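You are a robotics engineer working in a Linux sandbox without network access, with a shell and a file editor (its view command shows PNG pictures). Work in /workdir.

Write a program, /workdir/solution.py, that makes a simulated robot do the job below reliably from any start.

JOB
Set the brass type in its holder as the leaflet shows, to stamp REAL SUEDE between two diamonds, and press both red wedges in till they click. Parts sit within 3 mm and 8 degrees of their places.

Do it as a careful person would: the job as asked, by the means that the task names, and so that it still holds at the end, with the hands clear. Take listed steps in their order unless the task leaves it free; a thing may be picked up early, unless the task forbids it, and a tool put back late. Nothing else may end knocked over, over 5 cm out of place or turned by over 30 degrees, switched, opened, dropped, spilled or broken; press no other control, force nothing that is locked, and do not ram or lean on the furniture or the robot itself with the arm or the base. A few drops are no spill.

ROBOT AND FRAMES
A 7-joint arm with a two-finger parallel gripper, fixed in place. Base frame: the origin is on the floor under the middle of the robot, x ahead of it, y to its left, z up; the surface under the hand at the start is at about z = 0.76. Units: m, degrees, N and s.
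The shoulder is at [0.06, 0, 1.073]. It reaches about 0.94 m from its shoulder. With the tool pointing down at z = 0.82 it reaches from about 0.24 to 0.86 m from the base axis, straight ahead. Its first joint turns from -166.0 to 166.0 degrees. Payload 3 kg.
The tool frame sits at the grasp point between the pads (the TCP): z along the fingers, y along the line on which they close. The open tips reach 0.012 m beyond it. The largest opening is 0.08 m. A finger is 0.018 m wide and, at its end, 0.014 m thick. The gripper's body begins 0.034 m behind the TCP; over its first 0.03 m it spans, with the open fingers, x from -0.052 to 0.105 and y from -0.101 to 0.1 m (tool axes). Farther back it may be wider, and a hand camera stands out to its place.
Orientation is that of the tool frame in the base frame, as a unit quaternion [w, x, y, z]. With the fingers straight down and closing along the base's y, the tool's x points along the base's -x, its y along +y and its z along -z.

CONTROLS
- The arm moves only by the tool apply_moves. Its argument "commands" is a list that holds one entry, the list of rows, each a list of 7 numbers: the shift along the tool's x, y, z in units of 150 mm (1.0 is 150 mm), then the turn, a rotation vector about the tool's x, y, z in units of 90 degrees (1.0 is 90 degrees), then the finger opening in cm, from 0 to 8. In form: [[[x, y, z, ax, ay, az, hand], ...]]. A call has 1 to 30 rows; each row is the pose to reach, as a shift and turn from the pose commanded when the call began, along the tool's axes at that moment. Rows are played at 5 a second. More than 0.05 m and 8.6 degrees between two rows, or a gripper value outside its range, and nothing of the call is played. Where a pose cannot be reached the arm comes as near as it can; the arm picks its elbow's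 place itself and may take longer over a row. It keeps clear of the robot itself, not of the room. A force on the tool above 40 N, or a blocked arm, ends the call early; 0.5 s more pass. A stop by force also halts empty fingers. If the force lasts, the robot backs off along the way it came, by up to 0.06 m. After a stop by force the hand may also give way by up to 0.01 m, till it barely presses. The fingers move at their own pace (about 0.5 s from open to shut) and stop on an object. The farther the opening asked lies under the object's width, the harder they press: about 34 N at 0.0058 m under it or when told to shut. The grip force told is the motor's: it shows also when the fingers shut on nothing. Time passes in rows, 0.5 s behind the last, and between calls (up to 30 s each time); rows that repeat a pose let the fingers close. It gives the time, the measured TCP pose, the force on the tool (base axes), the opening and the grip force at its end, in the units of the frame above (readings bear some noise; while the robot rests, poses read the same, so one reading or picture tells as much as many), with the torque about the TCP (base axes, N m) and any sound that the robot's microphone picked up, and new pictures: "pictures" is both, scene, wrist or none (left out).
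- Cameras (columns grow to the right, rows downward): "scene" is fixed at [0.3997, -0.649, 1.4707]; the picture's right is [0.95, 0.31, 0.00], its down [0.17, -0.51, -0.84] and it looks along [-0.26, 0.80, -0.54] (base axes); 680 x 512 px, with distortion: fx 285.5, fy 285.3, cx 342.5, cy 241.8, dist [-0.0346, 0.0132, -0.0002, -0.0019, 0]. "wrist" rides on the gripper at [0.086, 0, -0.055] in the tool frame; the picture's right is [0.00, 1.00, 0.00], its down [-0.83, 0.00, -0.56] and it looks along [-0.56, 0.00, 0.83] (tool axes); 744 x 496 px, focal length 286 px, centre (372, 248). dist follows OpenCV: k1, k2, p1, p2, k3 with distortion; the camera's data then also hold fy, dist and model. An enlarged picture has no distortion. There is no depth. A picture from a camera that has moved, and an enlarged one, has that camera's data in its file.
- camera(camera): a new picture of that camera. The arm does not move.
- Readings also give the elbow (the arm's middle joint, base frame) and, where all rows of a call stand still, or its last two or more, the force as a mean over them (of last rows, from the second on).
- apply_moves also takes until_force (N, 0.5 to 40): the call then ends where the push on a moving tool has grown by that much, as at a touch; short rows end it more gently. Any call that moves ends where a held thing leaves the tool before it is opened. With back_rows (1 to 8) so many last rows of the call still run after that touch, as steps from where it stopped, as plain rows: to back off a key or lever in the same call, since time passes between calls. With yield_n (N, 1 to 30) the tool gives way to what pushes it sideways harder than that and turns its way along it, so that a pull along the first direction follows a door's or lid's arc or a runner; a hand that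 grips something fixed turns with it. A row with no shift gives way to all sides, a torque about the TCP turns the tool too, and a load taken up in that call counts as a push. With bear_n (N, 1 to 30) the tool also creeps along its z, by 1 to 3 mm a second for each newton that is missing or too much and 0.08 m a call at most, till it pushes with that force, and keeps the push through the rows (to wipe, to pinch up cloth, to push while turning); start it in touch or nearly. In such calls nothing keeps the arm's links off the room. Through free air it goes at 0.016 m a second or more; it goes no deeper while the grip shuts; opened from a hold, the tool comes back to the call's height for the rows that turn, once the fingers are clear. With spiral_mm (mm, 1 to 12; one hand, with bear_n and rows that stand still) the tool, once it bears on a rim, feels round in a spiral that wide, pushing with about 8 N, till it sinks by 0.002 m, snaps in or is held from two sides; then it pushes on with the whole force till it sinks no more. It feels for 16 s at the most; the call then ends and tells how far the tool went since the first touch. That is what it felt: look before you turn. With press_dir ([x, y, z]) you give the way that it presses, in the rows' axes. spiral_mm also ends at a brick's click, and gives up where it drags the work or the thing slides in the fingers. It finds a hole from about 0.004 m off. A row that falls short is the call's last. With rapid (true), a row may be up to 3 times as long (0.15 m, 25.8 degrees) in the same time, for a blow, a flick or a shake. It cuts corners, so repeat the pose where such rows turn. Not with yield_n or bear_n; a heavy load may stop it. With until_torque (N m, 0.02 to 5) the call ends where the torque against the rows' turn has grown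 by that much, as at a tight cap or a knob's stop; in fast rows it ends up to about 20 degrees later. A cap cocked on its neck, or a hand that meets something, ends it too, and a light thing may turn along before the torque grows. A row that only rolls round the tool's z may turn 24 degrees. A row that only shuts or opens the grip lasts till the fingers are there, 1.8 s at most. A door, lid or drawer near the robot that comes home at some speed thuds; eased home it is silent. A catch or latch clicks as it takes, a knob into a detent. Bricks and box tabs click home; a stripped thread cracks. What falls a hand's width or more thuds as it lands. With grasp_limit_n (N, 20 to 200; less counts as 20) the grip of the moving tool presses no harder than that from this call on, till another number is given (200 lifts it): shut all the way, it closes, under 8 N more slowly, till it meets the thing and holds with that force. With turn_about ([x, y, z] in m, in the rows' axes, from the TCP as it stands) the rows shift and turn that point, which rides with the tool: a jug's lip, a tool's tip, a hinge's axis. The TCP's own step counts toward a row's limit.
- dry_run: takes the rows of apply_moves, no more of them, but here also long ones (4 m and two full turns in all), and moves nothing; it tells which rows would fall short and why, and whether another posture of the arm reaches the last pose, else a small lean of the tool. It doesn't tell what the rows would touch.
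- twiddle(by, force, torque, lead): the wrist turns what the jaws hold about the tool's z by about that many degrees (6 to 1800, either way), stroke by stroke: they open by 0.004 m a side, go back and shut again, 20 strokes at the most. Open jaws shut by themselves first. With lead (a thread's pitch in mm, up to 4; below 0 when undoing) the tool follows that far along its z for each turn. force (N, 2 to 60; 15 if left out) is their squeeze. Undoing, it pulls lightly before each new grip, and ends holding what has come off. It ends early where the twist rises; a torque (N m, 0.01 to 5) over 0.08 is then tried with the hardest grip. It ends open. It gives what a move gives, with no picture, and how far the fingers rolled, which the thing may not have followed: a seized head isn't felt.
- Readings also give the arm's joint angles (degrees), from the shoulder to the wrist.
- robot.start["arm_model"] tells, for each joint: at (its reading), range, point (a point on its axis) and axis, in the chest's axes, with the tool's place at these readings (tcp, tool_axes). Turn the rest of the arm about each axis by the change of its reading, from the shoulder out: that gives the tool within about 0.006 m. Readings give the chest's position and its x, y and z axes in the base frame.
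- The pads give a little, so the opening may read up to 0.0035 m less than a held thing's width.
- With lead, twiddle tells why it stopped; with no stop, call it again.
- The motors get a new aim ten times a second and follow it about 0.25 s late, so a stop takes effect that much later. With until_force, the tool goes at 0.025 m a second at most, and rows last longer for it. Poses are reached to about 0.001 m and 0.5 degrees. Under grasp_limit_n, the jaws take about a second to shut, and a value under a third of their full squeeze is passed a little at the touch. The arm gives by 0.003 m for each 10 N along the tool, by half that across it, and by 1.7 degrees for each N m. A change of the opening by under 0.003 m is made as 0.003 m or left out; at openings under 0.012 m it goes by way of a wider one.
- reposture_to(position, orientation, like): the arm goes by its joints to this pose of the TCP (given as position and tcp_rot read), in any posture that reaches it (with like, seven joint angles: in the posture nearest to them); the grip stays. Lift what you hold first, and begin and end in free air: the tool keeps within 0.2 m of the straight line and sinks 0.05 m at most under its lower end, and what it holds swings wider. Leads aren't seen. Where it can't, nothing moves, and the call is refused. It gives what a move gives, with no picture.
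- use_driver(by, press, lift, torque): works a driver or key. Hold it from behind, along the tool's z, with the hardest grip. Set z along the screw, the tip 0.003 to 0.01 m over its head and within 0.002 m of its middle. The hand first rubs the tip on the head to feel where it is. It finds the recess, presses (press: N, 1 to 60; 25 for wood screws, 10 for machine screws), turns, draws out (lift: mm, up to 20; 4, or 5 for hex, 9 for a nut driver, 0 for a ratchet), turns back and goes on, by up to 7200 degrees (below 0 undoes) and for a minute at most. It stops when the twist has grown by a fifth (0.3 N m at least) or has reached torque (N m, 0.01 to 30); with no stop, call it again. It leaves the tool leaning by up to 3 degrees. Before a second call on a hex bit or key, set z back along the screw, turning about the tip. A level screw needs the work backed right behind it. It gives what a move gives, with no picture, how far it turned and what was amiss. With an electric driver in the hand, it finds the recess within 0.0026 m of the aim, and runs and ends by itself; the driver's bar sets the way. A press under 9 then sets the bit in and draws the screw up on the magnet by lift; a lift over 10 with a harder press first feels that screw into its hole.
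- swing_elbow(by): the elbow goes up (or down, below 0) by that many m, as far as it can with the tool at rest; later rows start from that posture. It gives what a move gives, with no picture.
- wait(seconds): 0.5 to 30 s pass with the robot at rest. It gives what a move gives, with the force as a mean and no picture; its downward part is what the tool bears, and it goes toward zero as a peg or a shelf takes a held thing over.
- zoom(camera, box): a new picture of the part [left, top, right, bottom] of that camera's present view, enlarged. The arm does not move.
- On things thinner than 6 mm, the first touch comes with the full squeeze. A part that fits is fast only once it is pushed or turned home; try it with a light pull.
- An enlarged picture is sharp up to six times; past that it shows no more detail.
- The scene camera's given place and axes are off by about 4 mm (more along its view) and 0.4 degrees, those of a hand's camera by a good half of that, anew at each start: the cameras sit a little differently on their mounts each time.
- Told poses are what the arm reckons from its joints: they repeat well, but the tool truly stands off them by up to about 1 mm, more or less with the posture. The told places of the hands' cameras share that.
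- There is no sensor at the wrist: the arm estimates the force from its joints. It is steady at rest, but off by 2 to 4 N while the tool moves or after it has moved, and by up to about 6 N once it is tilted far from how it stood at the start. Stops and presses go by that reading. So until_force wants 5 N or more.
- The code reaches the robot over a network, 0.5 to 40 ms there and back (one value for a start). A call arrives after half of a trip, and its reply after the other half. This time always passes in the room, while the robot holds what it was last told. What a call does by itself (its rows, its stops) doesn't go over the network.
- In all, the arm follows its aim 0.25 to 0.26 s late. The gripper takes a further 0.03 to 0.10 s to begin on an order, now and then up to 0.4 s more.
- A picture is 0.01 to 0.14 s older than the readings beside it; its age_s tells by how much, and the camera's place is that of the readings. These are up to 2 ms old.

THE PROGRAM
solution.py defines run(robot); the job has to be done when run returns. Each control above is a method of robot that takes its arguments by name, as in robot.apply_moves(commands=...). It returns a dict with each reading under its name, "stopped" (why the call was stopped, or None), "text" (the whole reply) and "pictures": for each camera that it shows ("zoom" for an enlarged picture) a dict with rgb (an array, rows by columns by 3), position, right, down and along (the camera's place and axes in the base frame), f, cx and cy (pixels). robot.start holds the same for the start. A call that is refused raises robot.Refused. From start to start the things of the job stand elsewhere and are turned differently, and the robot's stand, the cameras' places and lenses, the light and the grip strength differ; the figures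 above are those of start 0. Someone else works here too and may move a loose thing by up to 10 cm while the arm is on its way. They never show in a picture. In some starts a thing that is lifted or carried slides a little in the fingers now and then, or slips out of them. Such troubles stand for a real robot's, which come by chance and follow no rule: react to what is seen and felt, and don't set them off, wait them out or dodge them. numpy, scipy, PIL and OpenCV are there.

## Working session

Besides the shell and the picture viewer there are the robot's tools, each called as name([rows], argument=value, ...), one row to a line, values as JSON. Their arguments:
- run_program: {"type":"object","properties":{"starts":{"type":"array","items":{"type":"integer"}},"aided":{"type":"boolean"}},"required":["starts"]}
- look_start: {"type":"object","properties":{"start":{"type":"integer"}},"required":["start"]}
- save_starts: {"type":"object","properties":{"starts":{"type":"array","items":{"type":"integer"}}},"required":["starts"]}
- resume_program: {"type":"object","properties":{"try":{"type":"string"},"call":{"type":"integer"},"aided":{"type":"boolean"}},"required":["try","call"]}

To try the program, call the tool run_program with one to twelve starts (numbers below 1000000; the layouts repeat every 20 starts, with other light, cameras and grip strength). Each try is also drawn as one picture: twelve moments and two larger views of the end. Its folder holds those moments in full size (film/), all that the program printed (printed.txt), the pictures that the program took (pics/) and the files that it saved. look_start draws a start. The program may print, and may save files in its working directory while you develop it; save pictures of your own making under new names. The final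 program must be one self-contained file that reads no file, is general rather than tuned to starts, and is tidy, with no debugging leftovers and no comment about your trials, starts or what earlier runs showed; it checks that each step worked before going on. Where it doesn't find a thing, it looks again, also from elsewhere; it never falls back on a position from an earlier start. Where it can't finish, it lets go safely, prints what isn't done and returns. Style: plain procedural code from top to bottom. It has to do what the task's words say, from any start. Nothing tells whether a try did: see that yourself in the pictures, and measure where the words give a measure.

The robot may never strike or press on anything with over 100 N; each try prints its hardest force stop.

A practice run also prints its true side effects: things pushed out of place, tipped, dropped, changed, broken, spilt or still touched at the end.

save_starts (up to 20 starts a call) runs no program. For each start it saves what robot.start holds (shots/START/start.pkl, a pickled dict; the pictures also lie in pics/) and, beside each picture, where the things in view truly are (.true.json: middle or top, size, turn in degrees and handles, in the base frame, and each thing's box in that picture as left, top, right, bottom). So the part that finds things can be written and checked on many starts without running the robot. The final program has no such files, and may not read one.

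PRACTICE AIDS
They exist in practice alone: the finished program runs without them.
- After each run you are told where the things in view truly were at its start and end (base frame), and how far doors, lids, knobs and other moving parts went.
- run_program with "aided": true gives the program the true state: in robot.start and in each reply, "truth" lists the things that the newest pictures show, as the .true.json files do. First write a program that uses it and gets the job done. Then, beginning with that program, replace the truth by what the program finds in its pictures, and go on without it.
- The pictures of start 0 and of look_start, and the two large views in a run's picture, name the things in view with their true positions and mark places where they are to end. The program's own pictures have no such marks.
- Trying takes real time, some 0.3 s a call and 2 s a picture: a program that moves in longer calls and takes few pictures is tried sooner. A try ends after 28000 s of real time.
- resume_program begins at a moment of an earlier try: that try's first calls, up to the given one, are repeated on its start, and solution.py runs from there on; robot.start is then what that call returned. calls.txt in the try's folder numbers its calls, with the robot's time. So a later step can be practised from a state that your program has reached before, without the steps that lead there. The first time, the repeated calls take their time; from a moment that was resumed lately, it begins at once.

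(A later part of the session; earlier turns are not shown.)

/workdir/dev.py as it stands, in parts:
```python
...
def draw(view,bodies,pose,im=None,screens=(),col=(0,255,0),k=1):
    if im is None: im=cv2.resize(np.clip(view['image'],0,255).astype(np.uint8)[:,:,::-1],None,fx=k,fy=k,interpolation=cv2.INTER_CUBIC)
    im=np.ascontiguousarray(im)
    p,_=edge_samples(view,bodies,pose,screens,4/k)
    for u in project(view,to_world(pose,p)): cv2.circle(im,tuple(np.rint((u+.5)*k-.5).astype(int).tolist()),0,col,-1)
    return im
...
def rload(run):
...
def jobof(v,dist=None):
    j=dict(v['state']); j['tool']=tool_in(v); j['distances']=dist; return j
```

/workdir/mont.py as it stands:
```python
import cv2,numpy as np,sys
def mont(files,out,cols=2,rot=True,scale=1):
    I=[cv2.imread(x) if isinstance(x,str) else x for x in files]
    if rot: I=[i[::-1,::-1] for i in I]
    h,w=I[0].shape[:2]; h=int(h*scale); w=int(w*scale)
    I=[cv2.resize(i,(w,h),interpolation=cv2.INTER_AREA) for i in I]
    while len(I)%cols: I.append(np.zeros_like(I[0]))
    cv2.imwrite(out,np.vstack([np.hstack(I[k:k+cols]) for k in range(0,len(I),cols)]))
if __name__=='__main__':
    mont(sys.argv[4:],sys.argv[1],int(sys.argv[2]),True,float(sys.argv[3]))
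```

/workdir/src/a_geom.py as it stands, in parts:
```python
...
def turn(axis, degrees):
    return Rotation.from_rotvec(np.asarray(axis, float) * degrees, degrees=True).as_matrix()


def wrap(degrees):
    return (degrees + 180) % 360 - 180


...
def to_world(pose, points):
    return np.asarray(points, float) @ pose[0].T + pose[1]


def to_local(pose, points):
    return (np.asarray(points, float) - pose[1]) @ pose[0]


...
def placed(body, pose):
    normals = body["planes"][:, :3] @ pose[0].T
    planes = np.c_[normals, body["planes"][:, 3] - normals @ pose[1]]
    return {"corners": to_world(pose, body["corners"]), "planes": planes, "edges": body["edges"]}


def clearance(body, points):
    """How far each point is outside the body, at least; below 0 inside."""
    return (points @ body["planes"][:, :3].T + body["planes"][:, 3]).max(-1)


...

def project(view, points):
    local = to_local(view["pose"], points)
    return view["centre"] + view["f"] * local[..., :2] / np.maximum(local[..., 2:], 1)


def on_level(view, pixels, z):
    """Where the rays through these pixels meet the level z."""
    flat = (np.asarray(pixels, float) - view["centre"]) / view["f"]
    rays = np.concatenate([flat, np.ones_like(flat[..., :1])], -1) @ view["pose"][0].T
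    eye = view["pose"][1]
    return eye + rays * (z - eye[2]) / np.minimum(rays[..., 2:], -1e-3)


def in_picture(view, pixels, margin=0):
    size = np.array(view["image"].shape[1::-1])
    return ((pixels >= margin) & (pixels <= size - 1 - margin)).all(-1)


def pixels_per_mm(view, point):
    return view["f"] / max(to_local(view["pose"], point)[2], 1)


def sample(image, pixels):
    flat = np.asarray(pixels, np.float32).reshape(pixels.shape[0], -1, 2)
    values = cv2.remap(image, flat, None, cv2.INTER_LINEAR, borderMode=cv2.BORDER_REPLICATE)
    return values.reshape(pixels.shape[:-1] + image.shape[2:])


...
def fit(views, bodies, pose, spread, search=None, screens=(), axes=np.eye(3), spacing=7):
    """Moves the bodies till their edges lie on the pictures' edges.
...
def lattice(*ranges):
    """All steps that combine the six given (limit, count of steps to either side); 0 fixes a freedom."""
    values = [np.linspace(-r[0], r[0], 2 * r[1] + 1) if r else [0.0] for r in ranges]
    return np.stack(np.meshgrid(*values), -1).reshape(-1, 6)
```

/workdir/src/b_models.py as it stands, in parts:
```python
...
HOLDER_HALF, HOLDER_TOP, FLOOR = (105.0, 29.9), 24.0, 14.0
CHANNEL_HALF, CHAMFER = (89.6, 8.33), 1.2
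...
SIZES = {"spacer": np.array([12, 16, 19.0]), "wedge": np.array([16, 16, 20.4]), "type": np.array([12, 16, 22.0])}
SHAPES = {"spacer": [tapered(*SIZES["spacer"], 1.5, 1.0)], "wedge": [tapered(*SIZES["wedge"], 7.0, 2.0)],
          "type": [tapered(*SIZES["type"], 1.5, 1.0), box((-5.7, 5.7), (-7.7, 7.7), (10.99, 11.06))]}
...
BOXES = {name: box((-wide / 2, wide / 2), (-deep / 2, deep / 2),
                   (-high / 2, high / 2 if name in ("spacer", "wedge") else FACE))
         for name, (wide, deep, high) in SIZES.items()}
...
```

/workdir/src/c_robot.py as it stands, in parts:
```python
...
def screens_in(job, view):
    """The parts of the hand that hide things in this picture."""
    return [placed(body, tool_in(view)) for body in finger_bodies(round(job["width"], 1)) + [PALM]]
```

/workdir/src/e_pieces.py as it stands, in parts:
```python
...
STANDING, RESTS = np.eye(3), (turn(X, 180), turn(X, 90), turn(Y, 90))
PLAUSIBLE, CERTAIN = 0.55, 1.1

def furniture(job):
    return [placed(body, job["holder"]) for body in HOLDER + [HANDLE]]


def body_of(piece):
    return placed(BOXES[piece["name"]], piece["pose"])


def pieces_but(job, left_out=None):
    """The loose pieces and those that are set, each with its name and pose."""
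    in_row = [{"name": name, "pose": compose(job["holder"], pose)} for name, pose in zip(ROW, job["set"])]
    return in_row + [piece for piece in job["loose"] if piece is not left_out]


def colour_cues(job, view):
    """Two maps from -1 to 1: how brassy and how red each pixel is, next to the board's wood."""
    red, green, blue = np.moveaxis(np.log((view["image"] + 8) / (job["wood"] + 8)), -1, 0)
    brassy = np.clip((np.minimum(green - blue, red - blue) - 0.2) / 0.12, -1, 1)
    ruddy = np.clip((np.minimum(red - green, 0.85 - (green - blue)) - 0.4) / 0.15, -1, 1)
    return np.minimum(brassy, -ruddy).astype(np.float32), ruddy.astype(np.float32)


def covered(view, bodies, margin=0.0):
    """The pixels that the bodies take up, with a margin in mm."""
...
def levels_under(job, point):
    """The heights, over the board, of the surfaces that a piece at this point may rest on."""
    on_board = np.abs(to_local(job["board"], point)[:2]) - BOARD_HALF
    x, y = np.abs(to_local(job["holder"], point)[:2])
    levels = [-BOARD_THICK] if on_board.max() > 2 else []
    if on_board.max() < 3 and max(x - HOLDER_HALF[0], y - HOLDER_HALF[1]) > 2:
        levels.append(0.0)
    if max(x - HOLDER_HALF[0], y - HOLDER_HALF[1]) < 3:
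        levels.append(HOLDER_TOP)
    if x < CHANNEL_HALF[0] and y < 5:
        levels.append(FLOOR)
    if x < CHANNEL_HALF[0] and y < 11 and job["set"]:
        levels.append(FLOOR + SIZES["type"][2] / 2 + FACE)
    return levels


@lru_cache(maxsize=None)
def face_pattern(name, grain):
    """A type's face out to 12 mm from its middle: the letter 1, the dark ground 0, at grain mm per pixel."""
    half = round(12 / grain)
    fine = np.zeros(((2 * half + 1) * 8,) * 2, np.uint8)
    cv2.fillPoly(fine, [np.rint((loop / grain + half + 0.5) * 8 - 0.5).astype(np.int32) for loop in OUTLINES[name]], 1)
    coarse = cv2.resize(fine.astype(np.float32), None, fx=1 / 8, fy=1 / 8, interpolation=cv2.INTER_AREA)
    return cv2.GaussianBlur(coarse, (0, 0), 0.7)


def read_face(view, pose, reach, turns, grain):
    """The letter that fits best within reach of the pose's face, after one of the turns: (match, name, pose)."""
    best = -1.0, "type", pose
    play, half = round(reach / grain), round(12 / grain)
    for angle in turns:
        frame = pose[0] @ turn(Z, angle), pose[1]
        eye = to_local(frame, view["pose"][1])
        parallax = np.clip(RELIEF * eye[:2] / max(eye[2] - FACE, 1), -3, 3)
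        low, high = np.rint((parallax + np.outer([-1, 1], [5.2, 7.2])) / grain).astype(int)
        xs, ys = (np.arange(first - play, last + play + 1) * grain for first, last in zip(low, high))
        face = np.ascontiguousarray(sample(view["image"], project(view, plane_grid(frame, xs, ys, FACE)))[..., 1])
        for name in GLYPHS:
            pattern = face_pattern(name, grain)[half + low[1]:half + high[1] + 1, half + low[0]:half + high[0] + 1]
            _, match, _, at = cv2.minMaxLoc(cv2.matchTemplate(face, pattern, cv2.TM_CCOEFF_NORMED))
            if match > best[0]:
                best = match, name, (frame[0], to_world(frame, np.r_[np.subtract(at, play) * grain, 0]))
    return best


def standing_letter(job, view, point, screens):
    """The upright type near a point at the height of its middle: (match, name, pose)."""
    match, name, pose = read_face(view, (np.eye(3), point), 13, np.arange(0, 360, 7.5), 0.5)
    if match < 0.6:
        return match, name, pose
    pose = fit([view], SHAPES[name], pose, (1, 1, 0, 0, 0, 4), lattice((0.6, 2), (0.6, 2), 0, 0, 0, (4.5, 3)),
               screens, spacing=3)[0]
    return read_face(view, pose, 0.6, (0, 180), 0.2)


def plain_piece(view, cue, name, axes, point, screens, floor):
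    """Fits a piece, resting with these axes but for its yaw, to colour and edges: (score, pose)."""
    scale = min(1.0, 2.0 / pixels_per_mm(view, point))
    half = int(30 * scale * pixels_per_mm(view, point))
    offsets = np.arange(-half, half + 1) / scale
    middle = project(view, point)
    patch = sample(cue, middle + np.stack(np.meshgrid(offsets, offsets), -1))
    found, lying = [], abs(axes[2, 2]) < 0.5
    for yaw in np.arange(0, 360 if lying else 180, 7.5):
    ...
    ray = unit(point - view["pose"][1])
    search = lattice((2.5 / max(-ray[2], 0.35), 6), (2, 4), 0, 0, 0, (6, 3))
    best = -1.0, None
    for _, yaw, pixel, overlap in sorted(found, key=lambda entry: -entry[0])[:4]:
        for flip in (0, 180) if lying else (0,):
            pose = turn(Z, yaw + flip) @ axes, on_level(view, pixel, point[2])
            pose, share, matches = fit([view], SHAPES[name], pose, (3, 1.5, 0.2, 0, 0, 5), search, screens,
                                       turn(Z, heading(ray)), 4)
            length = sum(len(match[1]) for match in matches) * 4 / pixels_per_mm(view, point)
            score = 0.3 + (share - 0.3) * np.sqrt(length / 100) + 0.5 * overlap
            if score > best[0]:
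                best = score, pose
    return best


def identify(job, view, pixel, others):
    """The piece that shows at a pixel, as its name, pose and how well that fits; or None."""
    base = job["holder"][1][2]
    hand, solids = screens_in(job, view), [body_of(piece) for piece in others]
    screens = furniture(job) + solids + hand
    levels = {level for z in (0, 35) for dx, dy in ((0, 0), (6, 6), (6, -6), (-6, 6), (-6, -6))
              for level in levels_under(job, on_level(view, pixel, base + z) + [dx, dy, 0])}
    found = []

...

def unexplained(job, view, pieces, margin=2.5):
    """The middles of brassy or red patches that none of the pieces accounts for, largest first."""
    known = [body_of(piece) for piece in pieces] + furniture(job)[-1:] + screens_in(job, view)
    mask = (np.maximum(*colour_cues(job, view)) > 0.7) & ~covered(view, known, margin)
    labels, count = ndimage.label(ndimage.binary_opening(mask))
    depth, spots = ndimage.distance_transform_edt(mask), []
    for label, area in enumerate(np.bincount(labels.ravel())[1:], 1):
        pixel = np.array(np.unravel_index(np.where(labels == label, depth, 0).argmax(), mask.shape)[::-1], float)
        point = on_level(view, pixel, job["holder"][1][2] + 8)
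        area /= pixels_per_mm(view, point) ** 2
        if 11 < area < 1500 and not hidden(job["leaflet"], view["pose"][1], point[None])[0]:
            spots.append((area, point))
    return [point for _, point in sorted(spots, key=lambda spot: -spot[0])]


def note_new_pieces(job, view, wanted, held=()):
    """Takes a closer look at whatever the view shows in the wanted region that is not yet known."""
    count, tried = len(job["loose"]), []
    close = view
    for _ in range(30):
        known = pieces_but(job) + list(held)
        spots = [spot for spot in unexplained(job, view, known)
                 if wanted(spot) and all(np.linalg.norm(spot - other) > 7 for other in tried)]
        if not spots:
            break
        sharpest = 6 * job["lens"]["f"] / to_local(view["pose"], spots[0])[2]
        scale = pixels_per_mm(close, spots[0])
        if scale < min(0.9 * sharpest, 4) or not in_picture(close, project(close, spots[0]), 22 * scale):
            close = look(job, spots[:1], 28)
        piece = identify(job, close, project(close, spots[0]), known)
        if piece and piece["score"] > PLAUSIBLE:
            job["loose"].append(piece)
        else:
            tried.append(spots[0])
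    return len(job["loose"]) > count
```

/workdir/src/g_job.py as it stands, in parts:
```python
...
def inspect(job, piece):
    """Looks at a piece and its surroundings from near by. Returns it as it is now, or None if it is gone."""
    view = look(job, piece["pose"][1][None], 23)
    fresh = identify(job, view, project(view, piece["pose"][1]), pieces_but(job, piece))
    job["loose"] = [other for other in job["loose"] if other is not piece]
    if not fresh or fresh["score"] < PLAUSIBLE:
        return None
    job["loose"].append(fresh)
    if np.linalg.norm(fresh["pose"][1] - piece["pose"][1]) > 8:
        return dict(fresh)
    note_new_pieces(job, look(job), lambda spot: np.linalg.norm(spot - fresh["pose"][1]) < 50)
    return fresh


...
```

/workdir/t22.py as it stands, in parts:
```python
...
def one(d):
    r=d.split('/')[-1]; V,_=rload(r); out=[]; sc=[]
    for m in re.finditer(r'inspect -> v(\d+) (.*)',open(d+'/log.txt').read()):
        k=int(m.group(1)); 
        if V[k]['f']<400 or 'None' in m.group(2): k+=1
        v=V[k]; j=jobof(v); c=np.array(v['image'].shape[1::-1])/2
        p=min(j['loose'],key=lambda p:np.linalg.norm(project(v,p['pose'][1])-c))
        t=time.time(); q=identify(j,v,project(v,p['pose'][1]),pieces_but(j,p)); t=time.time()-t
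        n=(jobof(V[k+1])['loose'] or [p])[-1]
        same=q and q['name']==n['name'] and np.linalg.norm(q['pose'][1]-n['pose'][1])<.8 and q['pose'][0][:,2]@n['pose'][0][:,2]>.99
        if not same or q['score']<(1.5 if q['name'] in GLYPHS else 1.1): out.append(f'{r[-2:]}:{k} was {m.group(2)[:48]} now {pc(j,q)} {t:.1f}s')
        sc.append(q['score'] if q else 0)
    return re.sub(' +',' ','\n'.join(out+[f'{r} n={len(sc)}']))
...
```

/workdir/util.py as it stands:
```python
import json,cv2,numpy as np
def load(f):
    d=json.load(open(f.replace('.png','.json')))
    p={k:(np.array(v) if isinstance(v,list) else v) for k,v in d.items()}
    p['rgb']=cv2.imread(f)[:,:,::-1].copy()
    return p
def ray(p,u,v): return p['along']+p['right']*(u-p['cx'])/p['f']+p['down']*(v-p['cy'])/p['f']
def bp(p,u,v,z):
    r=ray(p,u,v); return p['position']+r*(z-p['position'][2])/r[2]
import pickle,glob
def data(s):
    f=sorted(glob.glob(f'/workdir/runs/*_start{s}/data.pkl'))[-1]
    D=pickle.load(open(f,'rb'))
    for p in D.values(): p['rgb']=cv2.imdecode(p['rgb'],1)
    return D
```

View /workdir/pics/m.png

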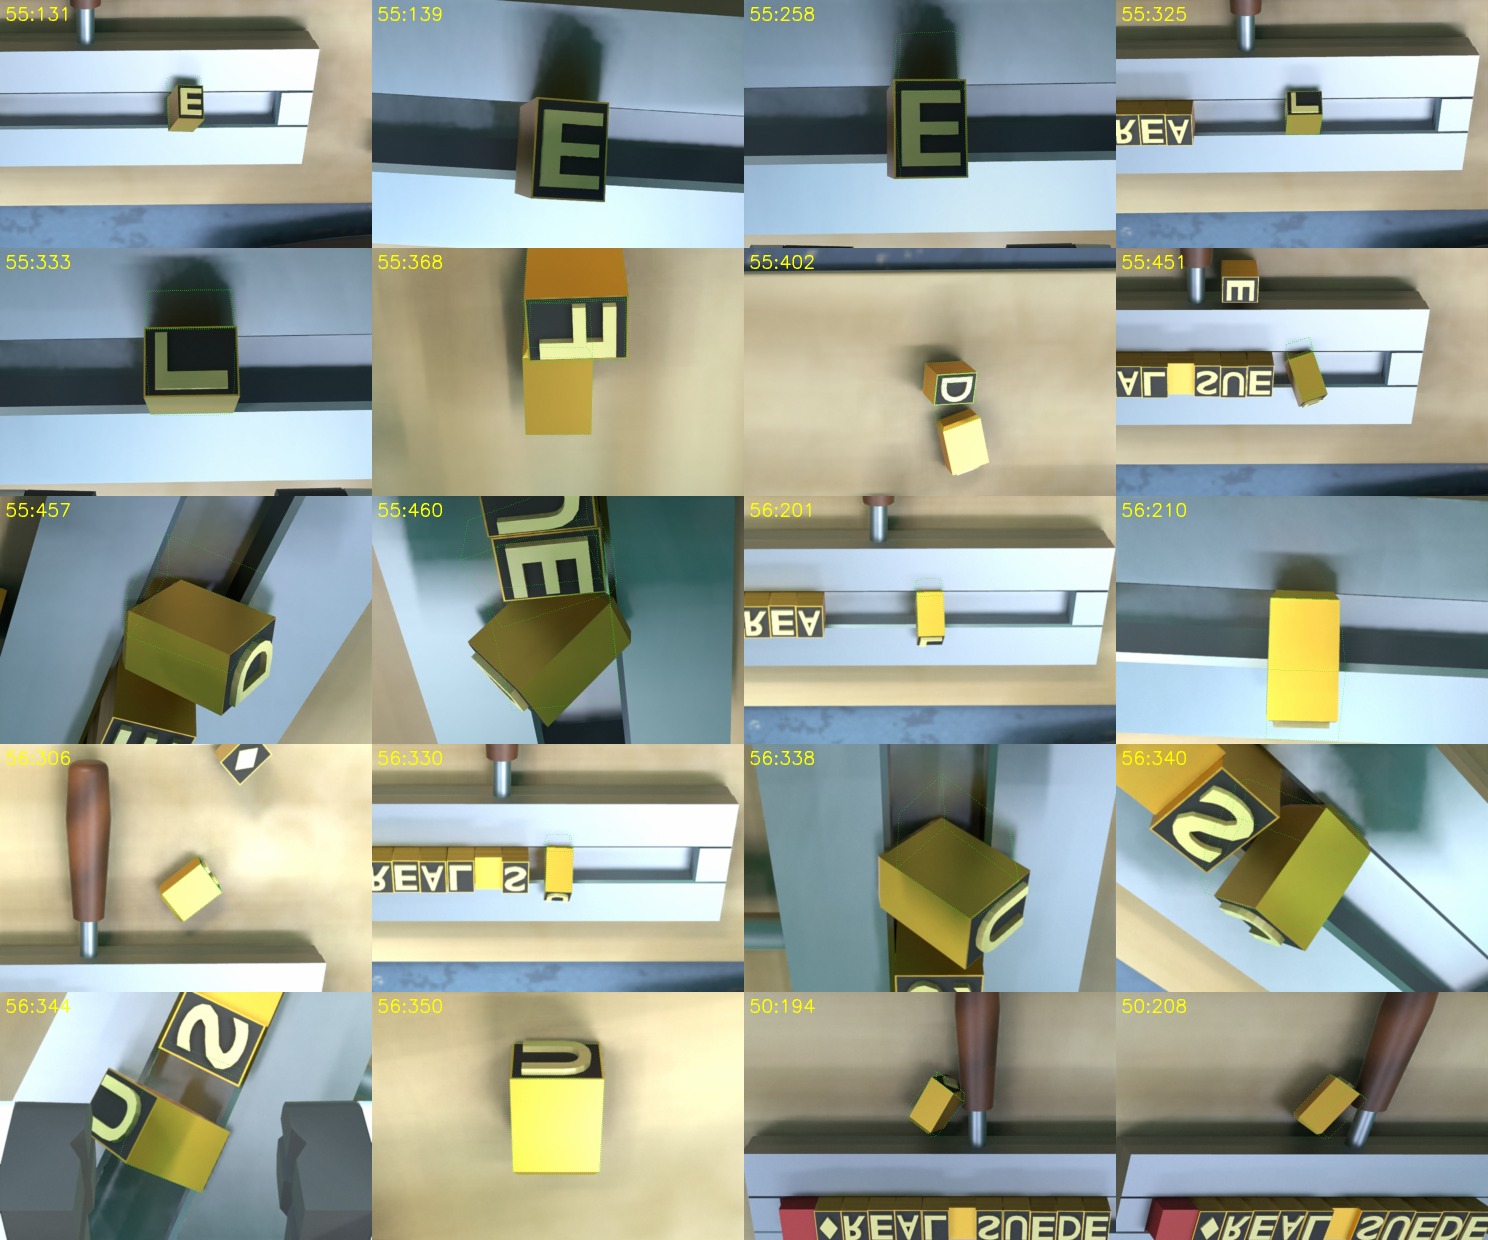

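```bash
cd /workdir && python3 - <<'EOF'
p='src/e_pieces.py'; s=open(p).read()
a=s.index('def identify(job'); b=s.index('def unexplained(job')
new='''@lru_cache(maxsize=None)
def attitudes():
    """All the ways, some 12 degrees apart, in which a box can be turned and look different."""
    ups = [turn(Z, swing) @ turn(Y, slope) @ Z for slope in np.linspace(0, 90, 8)
           for swing in np.linspace(-90, 90, 1 + int(15 * np.sin(np.radians(slope))))]
    return np.array([turn(Z, yaw) @ turning(up, Z) for up in ups for yaw in range(0, 360, 12)])


def outline_guesses(view, cue, name, point):
    """Poses near the point, in any attitude, at which a piece's box lies best on the picture's edges."""
    grain, middle = pixels_per_mm(view, point) / 2, project(view, point)
    grid = middle + grain * np.stack(np.meshgrid(*[np.arange(-70, 71)] * 2), -1)
    patch = sample(cv2.GaussianBlur(view["image"], (0, 0), 0.1 + grain / 2), grid)
    down, right = np.gradient(patch, axis=(0, 1)) / (patch.mean(-1, keepdims=True) + 40)
    across = [np.linalg.norm(down * np.cos(a) - right * np.sin(a), axis=-1) for a in np.arange(12) * np.pi / 12]
    sharp = np.maximum(across - 2 * np.roll(across, 6, 0), 0) ** 2
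    maps = ndimage.gaussian_filter(ndimage.maximum_filter(sharp / (sharp + 0.04 ** 2), (1, 2, 2)), (0, 1, 1)) - 0.3
    maps = np.vstack([maps, cv2.blur(sample(cue, grid), (9, 9))[None]]).astype(np.float32)
    windows = np.lib.stride_tricks.sliding_window_view(maps, (53, 53), (1, 2))[..., ::2, ::2]
    body, turns = BOXES[name], attitudes()
    corners = (project(view, point + body["corners"] @ turns.transpose(0, 2, 1)) - middle) / grain + 44
    facing = (view["pose"][1] - point) @ turns @ body["planes"][:, :3].T + body["planes"][:, 3] > 0
    scores = 0
    for a, b, one, other in body["edges"]:
        run = corners[:, b] - corners[:, a]
        slant = np.rint(np.arctan2(run[:, 1], run[:, 0]) / np.pi * 12).astype(int) % 12
        weight = (np.linalg.norm(run, axis=1) * (facing[:, one] | facing[:, other])).astype(np.float32)
        for part in (0.12, 0.37, 0.63, 0.88):
            x, y = np.rint(corners[:, a] + part * run).astype(int).clip(0, 88).T
            scores += weight[:, None, None] * windows[slant, y, x]
    for x, y in np.rint(22 + corners / 2).astype(int).clip(0, 88).transpose(1, 2, 0):
        scores += 12 * windows[12, y, x]
    for k in np.argsort(-scores.max((1, 2)))[:24]:
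        row, column = np.unravel_index(scores[k].argmax(), scores[k].shape)
        yield turns[k], on_level(view, middle + grain * (2 * np.array([column, row]) - 26), point[2])


def leaning_piece(view, cue, name, point, screens):
    """Fits a piece in any attitude to the edges near a point: (score, pose)."""
    sight = turning(Z, point - view["pose"][1])
    distance = np.linalg.norm(point - view["pose"][1])
    found = []
    for guess in outline_guesses(view, cue, name, point):
        for flip in (0, 180):
            pose = guess[0] @ turn(X, flip), guess[1]
            for search in (lattice((1.2, 2), (1.2, 2), (0.06 * min(distance, 200), 1), (8, 1), (8, 1), (5, 2)), None):
                pose, share, matches = fit([view], SHAPES[name], pose, (2, 2, 5, 10, 10, 6), search, screens, sight, 4)
            inside = covered(view, [placed(BOXES[name], pose)])
            near = covered(view, [placed(BOXES[name], pose)], 12)
            overlap = (cue[inside] + 1).sum() / (1 + inside.sum() + max(inside.sum(), np.maximum(cue[near], 0).sum()))
            found.append((likeness(view, point, share, matches, overlap), pose))
    return sorted(found, key=lambda entry: -entry[0])


def identify(job, view, pixel, others):
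    """The piece that shows at a pixel, as its name, pose and how well that fits; or None."""
    base = job["holder"][1][2]
    hand, solids = screens_in(job, view), [body_of(piece) for piece in others]
    screens = furniture(job) + solids + hand
    levels = {level for z in (0, 35) for dx, dy in ((0, 0), (6, 6), (6, -6), (-6, 6), (-6, -6))
              for level in levels_under(job, on_level(view, pixel, base + z) + [dx, dy, 0])}
    found = [{"score": PLAUSIBLE}]

    def offer(score, name, pose, level=None):
        core = to_world(pose, np.mgrid[-1:2, -1:2, -1:2].reshape(3, -1).T * (SIZES[name] / 2 - 3))
        gap = min(clearance(body, core).min() for body in furniture(job) + solids)
        if gap > -1 and (gap < 9 if level is None else level in levels_under(job, pose[1])):
            found.append({"name": name, "pose": pose, "score": score})

    def best():
        return max(found, key=lambda piece: piece["score"])

    for level in levels:
        match, name, pose = standing_letter(job, view, on_level(view, pixel, base + level + 11), screens)
        if match > 0.8:
            pose, share, _ = fit([view], SHAPES[name], pose, (0.5, 0.5, 0.1, 0, 0, 1), None, screens, spacing=3)
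            if share > 0.45:
                offer(match + share, name, pose, level)
    if len(found) > 1:
        return best()
    brassy, ruddy = colour_cues(job, view)
    free = ~covered(view, solids + furniture(job)[-1:] + hand, 1)
    scale = pixels_per_mm(view, on_level(view, pixel, base + 10))
    near = free & (np.hypot(*(np.indices(free.shape)[::-1] - pixel[:, None, None])) < 9 * scale)
    areas = [(cue[near] > 0.5).sum() / scale ** 2 for cue in (brassy, ruddy)]
    if max(areas) < 8:
        return None
    is_red = areas[1] > areas[0]
    cue = np.where(free, ruddy if is_red else brassy, np.float32(0))
    names = ("wedge",) if is_red else ("spacer", "type")
    for level, name in product(levels, names):
        for axes in (STANDING, *RESTS)[name == "type":4 - is_red]:
            point = on_level(view, pixel, base + level + np.abs(axes[2]) @ SIZES[name] / 2)
            score, pose = plain_piece(view, cue, name, axes, point, screens,
                                      base + (HOLDER_TOP if level == FLOOR else level))
            offer(score, name, pose, level)
    if best()["score"] < LEVEL_FOR_SURE:
        point = on_level(view, pixel, base + (HOLDER_TOP + 5 if HOLDER_TOP in levels else 10))
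        for name in names:
            for score, pose in leaning_piece(view, cue, name, point, screens):
                offer(score - 0.1, name, pose)
    return best() if "name" in best() else None


'''
s=s[:a]+new+s[b:]
s=s.replace('''            length = sum(len(match[1]) for match in matches) * 4 / pixels_per_mm(view, point)
            score = 0.3 + (share - 0.3) * np.sqrt(length / 100) + 0.5 * overlap
''','''            score = likeness(view, point, share, matches, overlap)
''')
s=s.replace('''def plain_piece(view''','''def likeness(view, point, share, matches, overlap):
    """A score for a fitted piece, from how much of its edges was found and how well its colour fills it."""
    length = sum(len(match[1]) for match in matches) * 4 / pixels_per_mm(view, point)
    return 0.3 + (share - 0.3) * np.sqrt(length / 100) + 0.5 * overlap


def plain_piece(view''')
s=s.replace("PLAUSIBLE, CERTAIN = 0.55, 1.1","PLAUSIBLE, CERTAIN, LEVEL_FOR_SURE = 0.55, 1.1, 1.2")
s=s.replace('''    x, y = np.abs(to_local(job["holder"], point)[:2])
    levels''','''    along, y = to_local(job["holder"], point)[:2]
    x, y = abs(along), abs(y)
    levels''')
s=s.replace('''    if x < CHANNEL_HALF[0] and y < 11 and job["set"]:''','''    if x < CHANNEL_HALF[0] and y < 11 and any(abs(along - pose[1][0]) < 9 for pose in job["set"]):''')
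s=s.replace('''        if piece and piece["score"] > PLAUSIBLE:''','''        if piece:''')
open(p,'w').write(s)
p='src/a_geom.py'; s=open(p).read()
s=s.replace('''def wrap(degrees):''','''def turning(one, other):
    """The least turn that brings one direction onto the other."""
    return Rotation.align_vectors([other], [one])[0].as_matrix()


def wrap(degrees):''')
open(p,'w').write(s)
p='src/g_job.py'; s=open(p).read()
s=s.replace('''    if not fresh or fresh["score"] < PLAUSIBLE:''','''    if not fresh:''')
open(p,'w').write(s)
EOF
cat > t26.py <<'EOF'
# re-identify doubtful views with the present code
from dev import *
import sys,time
from multiprocessing import Pool
def one(a):
    r,k=a; V,dist=rload(r); v=V[k]; j=jobof(v,dist); n=V[k+1]['state']
    new=[p for p in n['loose'] if not any(p is q for q in j['loose'])]
    gone=[p for p in j['loose'] if not any(p is q for q in n['loose'])]
    px=project(v,(gone[0] if gone and in_picture(v,project(v,gone[0]['pose'][1])) else new[0])['pose'][1])
    if not gone:
        sp=unexplained(j,v,pieces_but(j))
        if sp: px=project(v,min(sp,key=lambda s:np.linalg.norm(project(v,s)-px)))
    others=[p for p in pieces_but(j) if not any(p is q for q in gone) and (p.get('score',2)>1.1 or p.get('score')==0)]
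    t=time.time(); p=identify(j,v,px,others); t=time.time()-t
    im=np.clip(v['image'],0,255).astype(np.uint8)[:,:,::-1].copy()
    if p: im=draw(v,SHAPES[p['name']][:2],p['pose'],im,col=(255,0,255))
    s=pixels_per_mm(v,on_level(v,px,790))*24; im=cv2.resize(cv2.getRectSubPix(im,(int(2*s),int(2*s)),tuple(map(float,px))),(500,500),interpolation=cv2.INTER_AREA) if s<250 else cv2.resize(cv2.getRectSubPix(im,(500,500),tuple(map(float,px))),(500,500))
    cv2.putText(im,f'{r[-2:]}:{k}',(10,40),0,1.2,(0,255,255),2)
    return im,'%s:%d %.1fs '%(r[-2:],k,t)+('%s %s up%s %.2f'%(p['name'],to_local(j['holder'],p['pose'][1]).round(1),(j['holder'][0].T@p['pose'][0])[:,2].round(2),p['score']) if p else 'None')
A=[(a.split(':')[0],int(k)) for a in sys.argv[1:] for k in a.split(':')[1].split(',')]
R=Pool(4).map(one,A)
for r in R: print(r[1])
mont([r[0] for r in R],'pics/m.png',5,False,0.6)
EOF
nproc; python3 t26.py 023_start55:131,139,258,325,333,368,402,451,457,460,466 023_start56:201,210,306,330,338,340,350 018_start50:194,208
```

```text
2multiprocessing.pool.RemoteTraceback: 
"""
Traceback (most recent call last):
  File "/workdir/t26.py", line 9, in one
    px=project(v,(gone[0] if gone and in_picture(v,project(v,gone[0]['pose'][1])) else new[0])['pose'][1])
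                                                                                       ~~~^^^
IndexError: list index out of range
"""

The above exception was the direct cause of the following exception:

Traceback (most recent call last):
  File "/workdir/t26.py", line 21, in <module>
    R=Pool(4).map(one,A)
IndexError: list index out of range
```

View /workdir/pics/m.png

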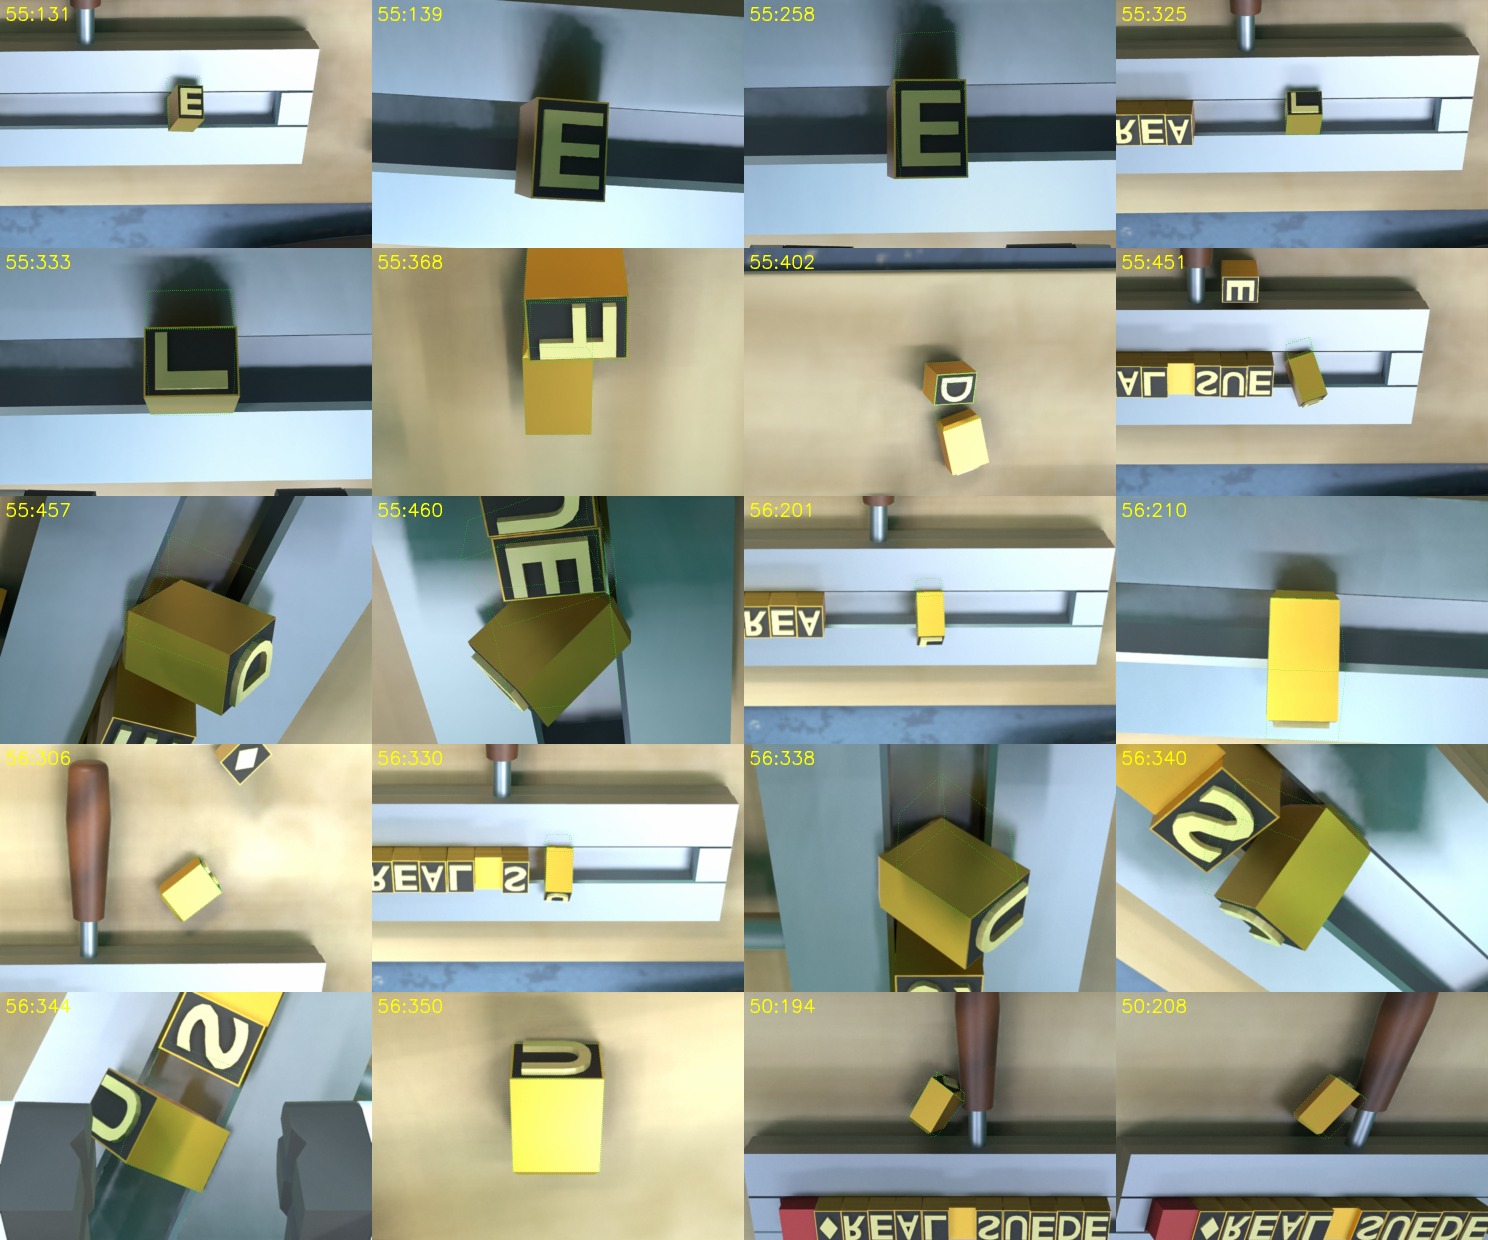

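```bash
cd /workdir && python3 - <<'EOF'
s=open('t26.py').read()
s=s.replace("    px=project(v,(gone[0] if gone and in_picture(v,project(v,gone[0]['pose'][1])) else new[0])['pose'][1])","    c=[p for p in gone+new if in_picture(v,project(v,p['pose'][1]))]; gone=gone[:1] if len(gone)==1 else c[:1] if gone else []\n    px=project(v,c[0]['pose'][1])").replace('Pool(4)','Pool(2)')
open('t26.py','w').write(s)
EOF
python3 t26.py 023_start55:131,139,258,325,333,368,402,451,457,460,466 023_start56:201,210,306,330,338,340,350 018_start50:194,208
```

```text
55:131 7.4s spacer [-45.4  -5.8  32.5] up[ 0.18  0.74 -0.65] 0.96
55:139 14.2s type [-45.9  -3.   28.2] up[-0.13 -0.69  0.71] 1.01
55:258 16.0s spacer [-47.   -6.   24.5] up[ 0.03  0.26 -0.96] 0.66
55:325 7.5s type [-25.9  -2.3  25.3] up[-0.   -0.81  0.59] 1.14
55:333 0.4s None
55:368 7.4s spacer [258.5 -38.8   8.2] up[ 1.   -0.04 -0.  ] 1.09
55:402 0.1s D [142.4 -99.9  11. ] up[0. 0. 1.] 1.88
55:451 7.3s type [-50.3   1.7  28.3] up[-0.31  0.75  0.59] 1.29
55:457 20.5s type [-51.8   2.5  28.9] up[ 0.29 -0.78 -0.55] 0.88
55:460 18.7s type [-50.6   1.8  27.8] up[-0.31  0.75  0.58] 1.17
55:466 0.6s None
56:201 6.8s type [-23.5   1.2  27.8] up[-0.02  0.72  0.69] 1.28
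56:210 13.7s type [-23.4   1.8  27.1] up[-0.02  0.73  0.69] 1.29
56:306 6.3s type [-44.3 -58.2   6.2] up[-0.77 -0.64  0.  ] 1.08
56:330 7.1s type [-25.8   1.2  28.4] up[0.05 0.73 0.68] 1.26
56:338 18.9s type [-26.    2.1  28. ] up[0.04 0.72 0.69] 1.16
56:340 14.0s type [-26.1   2.8  28.5] up[-0.03 -0.74 -0.67] 1.05
56:350 7.4s type [ 57.6 -75.2   6.1] up[ 0.2   0.98 -0.  ] 1.15
50:194 8.1s type [ 16.6 -48.6  11. ] up[-0.51 -0.86 -0.  ] 1.34
50:208 8.6s type [ 18.5 -49.5  12. ] up[-0.51 -0.86 -0.01] 1.30
```

View /workdir/pics/m.png

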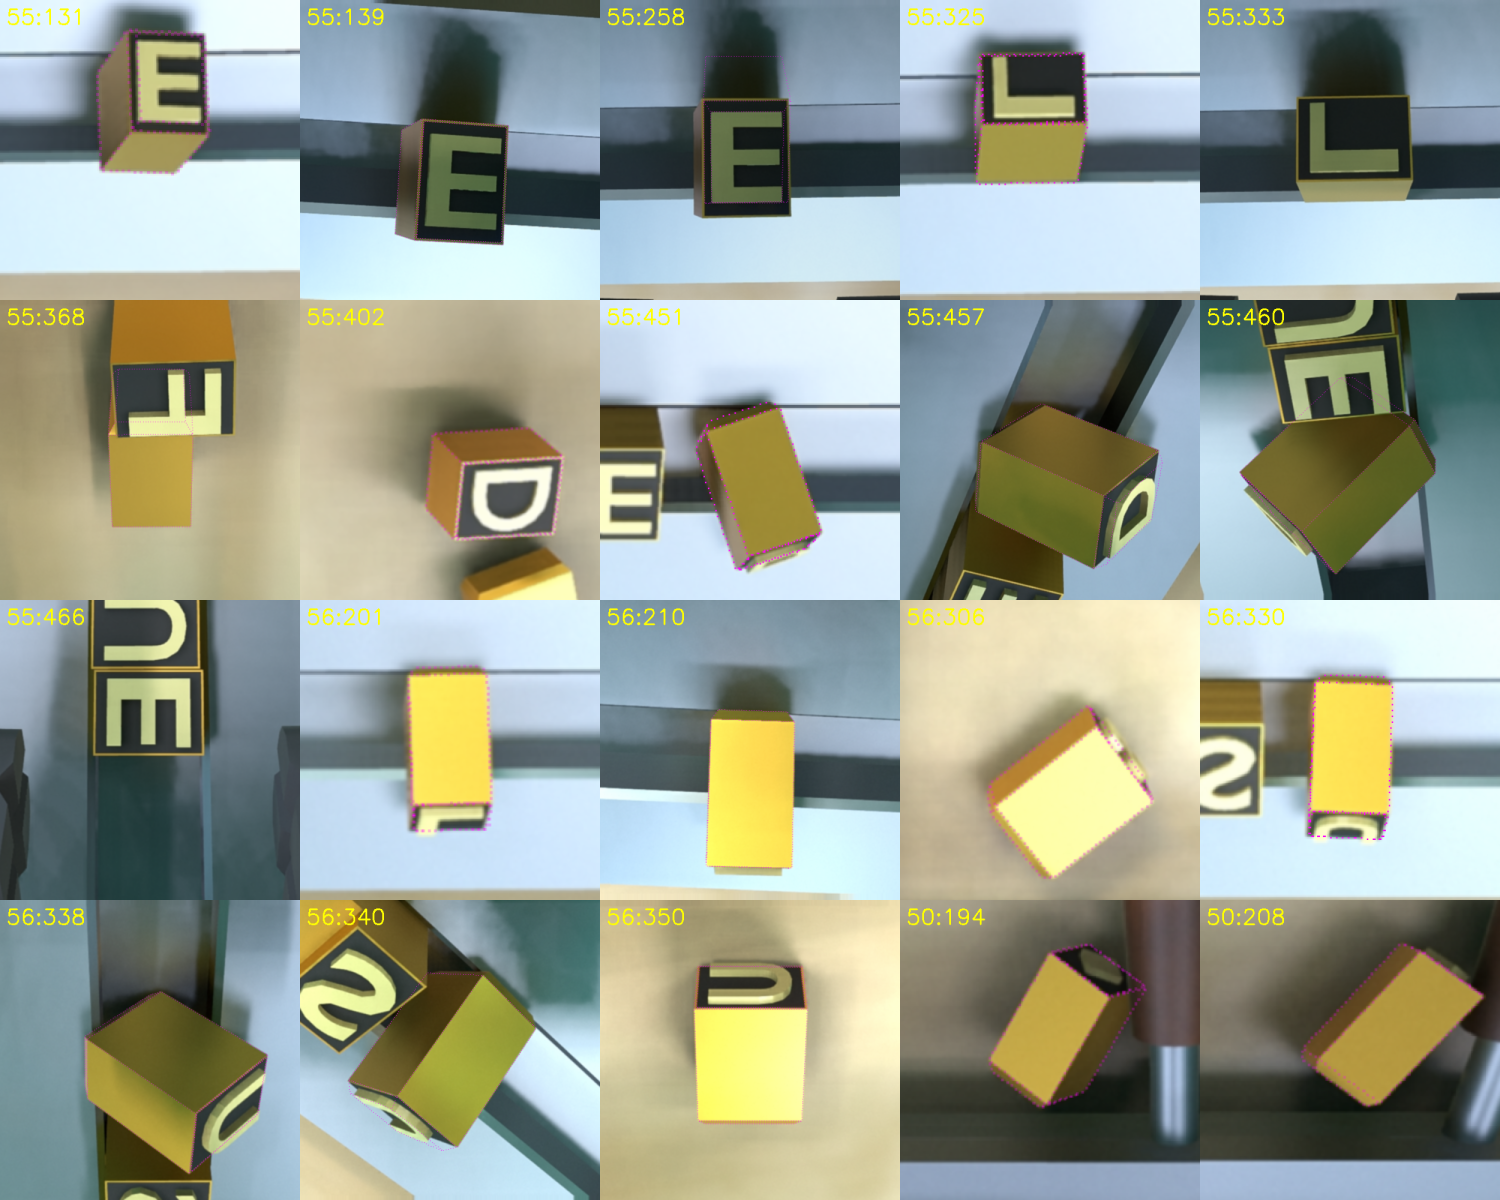

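```bash
cd /workdir && python3 - <<'EOF'
p='src/e_pieces.py'; s=open(p).read()
a=s.index('def leaning_piece(view'); b=s.index('def unexplained(job')
new='''def loose_fit(view, name, pose, screens):
    """Fits a piece that may be off in all six freedoms."""
    ray = pose[1] - view["pose"][1]
    search = lattice((1.2, 2), (1.2, 2), (0.06 * min(np.linalg.norm(ray), 200), 1), (8, 1), (8, 1), (5, 2))
    return fit([view], SHAPES[name], pose, (2, 2, 5, 10, 10, 6), search, screens, turning(Z, ray), 4)


def leaning_pieces(view, cue, name, point, screens):
    """The best fits, as (score, pose), of a piece in any attitude to the edges near a point."""
    def scored(guess):
        pose, share, matches = loose_fit(view, name, guess, screens)
        inside, near = (covered(view, [placed(BOXES[name], pose)], margin) for margin in (0, 12))
        overlap = (cue[inside] + 1).sum() / (1 + inside.sum() + max(inside.sum(), np.maximum(cue[near], 0).sum()))
        return likeness(view, point, share, matches, overlap), pose

    rough = sorted(map(scored, outline_guesses(view, cue, name, point)), key=lambda entry: -entry[0])
    return [scored((pose[0] @ turn(X, flip), pose[1])) for _, pose in rough[:5] for flip in (0, 180)]


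def leaning_letters(view, point, screens):
    """Fits, as (score, name, pose), of a type near the point whose face is turned toward the camera."""
    facing = turning(Z, view["pose"][1] - point)
    for slope, axis in ((0, X), (28, X), (-28, X), (28, Y), (-28, Y)):
        match, name, pose = read_face(view, (facing @ turn(axis, slope), point), 13, np.arange(0, 360, 7.5), 0.5)
        if match > 0.7:
            pose, share, _ = loose_fit(view, name, loose_fit(view, name, pose, screens)[0], screens)
            match, name, pose = read_face(view, pose, 0.6, (0, 180), 0.2)
            if match > 0.8 and share > 0.45:
                yield match + share, name, pose


def identify(job, view, pixel, others):
    """The piece that shows at a pixel, as its name, pose and how well that fits; or None."""
    base = job["holder"][1][2]
    hand, solids = screens_in(job, view), [body_of(piece) for piece in others]
    screens = furniture(job) + solids + hand
    levels = {level for z in (0, 35) for dx, dy in ((0, 0), (6, 6), (6, -6), (-6, 6), (-6, -6))
              for level in levels_under(job, on_level(view, pixel, base + z) + [dx, dy, 0])}
    best = {"score": PLAUSIBLE}

    def offer(score, name, pose, level=None):
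        """Keeps a better fit if it rests on its level or, lacking one, has something to lean on."""
        core = to_world(pose, np.mgrid[-1:2, -1:2, -1:2].reshape(3, -1).T * (SIZES[name] / 2 - 3))
        gap = min(clearance(body, core).min() for body in furniture(job) + solids)
        if score > best["score"] and gap > -1 and (gap < 9 if level is None else level in levels_under(job, pose[1])):
            best.update(name=name, pose=pose, score=score)

    for level in levels:
        match, name, pose = standing_letter(job, view, on_level(view, pixel, base + level + 11), screens)
        if match > 0.8:
            pose, share, _ = fit([view], SHAPES[name], pose, (0.5, 0.5, 0.1, 0, 0, 1), None, screens, spacing=3)
            if share > 0.45:
                offer(match + share, name, pose, level)
    if "name" in best:
        return best
    point = on_level(view, pixel, base + (HOLDER_TOP + 5 if HOLDER_TOP in levels else 10))
    view = shrunk(view, 6 / pixels_per_mm(view, point))
    pixel, scale = project(view, point), pixels_per_mm(view, point)
    cues, free = colour_cues(job, view), ~covered(view, solids + furniture(job)[-1:] + hand, 1)
    near = free & (np.hypot(*(np.indices(free.shape)[::-1] - pixel[:, None, None])) < 9 * scale)
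    areas = [(cue[near] > 0.5).sum() / scale ** 2 for cue in cues]
    is_red = int(areas[1] > areas[0])
    cue = np.where(free, cues[is_red], np.float32(0))
    names = (("spacer", "type"), ("wedge",))[is_red] if max(areas) > 8 else ()
    for level, name in product(levels, names):
        for axes in (STANDING, *RESTS)[name == "type":4 - is_red]:
            middle = on_level(view, pixel, base + level + np.abs(axes[2]) @ SIZES[name] / 2)
            score, pose = plain_piece(view, cue, name, axes, middle, screens,
                                      base + (HOLDER_TOP if level == FLOOR else level))
            offer(score, name, pose, level)
    if best["score"] < LEVEL_FOR_SURE:
        for score, name, pose in leaning_letters(view, point, screens):
            offer(score - 0.3, name, pose)
        for name in names:
            for score, pose in leaning_pieces(view, cue, name, point, screens):
                offer(score - 0.1, name, pose)
    return best if "name" in best else None


'''
s=s[:a]+new+s[b:]
s=s.replace("standing_letter(job, view,","standing_letter(view,")
open(p,'w').write(s)
p='src/a_geom.py'; s=open(p).read()
s=s.replace('''def project(view, points):''','''def shrunk(view, factor):
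    """The same view with fewer pixels, if the factor is under 1."""
    factor = min(factor, 1.0)
    image = cv2.resize(view["image"], None, fx=factor, fy=factor, interpolation=cv2.INTER_AREA)
    return dict(view, image=image, f=view["f"] * factor, centre=(view["centre"] + 0.5) * factor - 0.5)


def project(view, points):''')
open(p,'w').write(s)
EOF
python3 t26.py 023_start55:131,139,258,325,333,368,402,451,457,460,466,467,470 023_start56:201,210,306,330,338,340,350 018_start50:194,208; cat t22.py
```

```text
55:131 5.8s E [-45.5  -3.   28.7] up[-0.13 -0.7   0.7 ] 1.47
55:139 5.8s E [-45.9  -3.3  28.5] up[-0.13 -0.7   0.71] 1.54
55:258 6.9s E [-45.8  -3.3  28.4] up[-0.13 -0.69  0.71] 1.54
55:325 6.3s L [-25.8  -3.   27.8] up[-0.   -0.81  0.59] 1.47
55:333 7.8s L [-26.6  -2.7  26.3] up[-0.  -0.8  0.6] 1.53
55:368 3.7s spacer [258.6 -38.8   8.1] up[ 1.   -0.04 -0.  ] 1.10
55:402 0.2s D [142.4 -99.9  11. ] up[0. 0. 1.] 1.88
55:451 5.6s type [-50.3   1.6  28.3] up[-0.32  0.75  0.58] 1.30
55:457 9.3s type [-51.6   1.5  28.5] up[-0.26  0.82  0.52] 1.01
55:460 8.4s type [-50.4   1.7  27.9] up[-0.36  0.76  0.55] 1.18
55:466 1.4s None
55:467 1.7s None
55:470 0.7s None
56:201 4.9s type [-23.5   1.2  27.8] up[-0.02  0.72  0.69] 1.28
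56:210 6.0s type [-23.4   1.7  27. ] up[-0.02  0.74  0.67] 1.35
56:306 4.5s type [-44.3 -58.2   6.2] up[-0.77 -0.64  0.  ] 1.08
56:330 5.4s type [-25.8  -1.9  29.3] up[0.03 0.88 0.48] 1.28
56:338 9.1s type [-25.9   2.1  27.9] up[0.05 0.73 0.68] 1.23
56:340 8.3s type [-25.9   1.5  28. ] up[0.01 0.76 0.65] 1.21
56:350 1.0s type [ 57.6 -75.2   6.1] up[ 0.2   0.98 -0.  ] 1.22
50:194 5.5s type [ 16.6 -48.6  11. ] up[-0.51 -0.86 -0.  ] 1.34
50:208 5.5s type [ 18.6 -49.7  12.2] up[-0.5  -0.86  0.  ] 1.30
# re-run identify on all logged inspections
from dev import *
import re,sys
from multiprocessing import Pool
def pc(j,p):
    if not p: return 'None'
    a=j['holder'][0].T@p['pose'][0]
    return '%s%s %s %.2f'%(p['name'],to_local(j['holder'],p['pose'][1]).round(1),'y%.0f'%heading(a[:,0]) if a[2,2]>.9 else 'up%s'%a[:,2].round(1),p['score'])
def one(d):
    r=d.split('/')[-1]; V,_=rload(r); out=[]; sc=[]
    for m in re.finditer(r'inspect -> v(\d+) (.*)',open(d+'/log.txt').read()):
        k=int(m.group(1)); 
        if V[k]['f']<400 or 'None' in m.group(2): k+=1
        v=V[k]; j=jobof(v); c=np.array(v['image'].shape[1::-1])/2
        p=min(j['loose'],key=lambda p:np.linalg.norm(project(v,p['pose'][1])-c))
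        t=time.time(); q=identify(j,v,project(v,p['pose'][1]),pieces_but(j,p)); t=time.time()-t
        n=(jobof(V[k+1])['loose'] or [p])[-1]
        same=q and q['name']==n['name'] and np.linalg.norm(q['pose'][1]-n['pose'][1])<.8 and q['pose'][0][:,2]@n['pose'][0][:,2]>.99
        if not same or q['score']<(1.5 if q['name'] in GLYPHS else 1.1): out.append(f'{r[-2:]}:{k} was {m.group(2)[:48]} now {pc(j,q)} {t:.1f}s')
        sc.append(q['score'] if q else 0)
    return re.sub(' +',' ','\n'.join(out+[f'{r} n={len(sc)}']))
with Pool(2) as P:
    for o in P.imap(one,sorted(sum([glob.glob(f'/workdir/runs/{a}*') for a in sys.argv[1:]],[]))): print(o)
```

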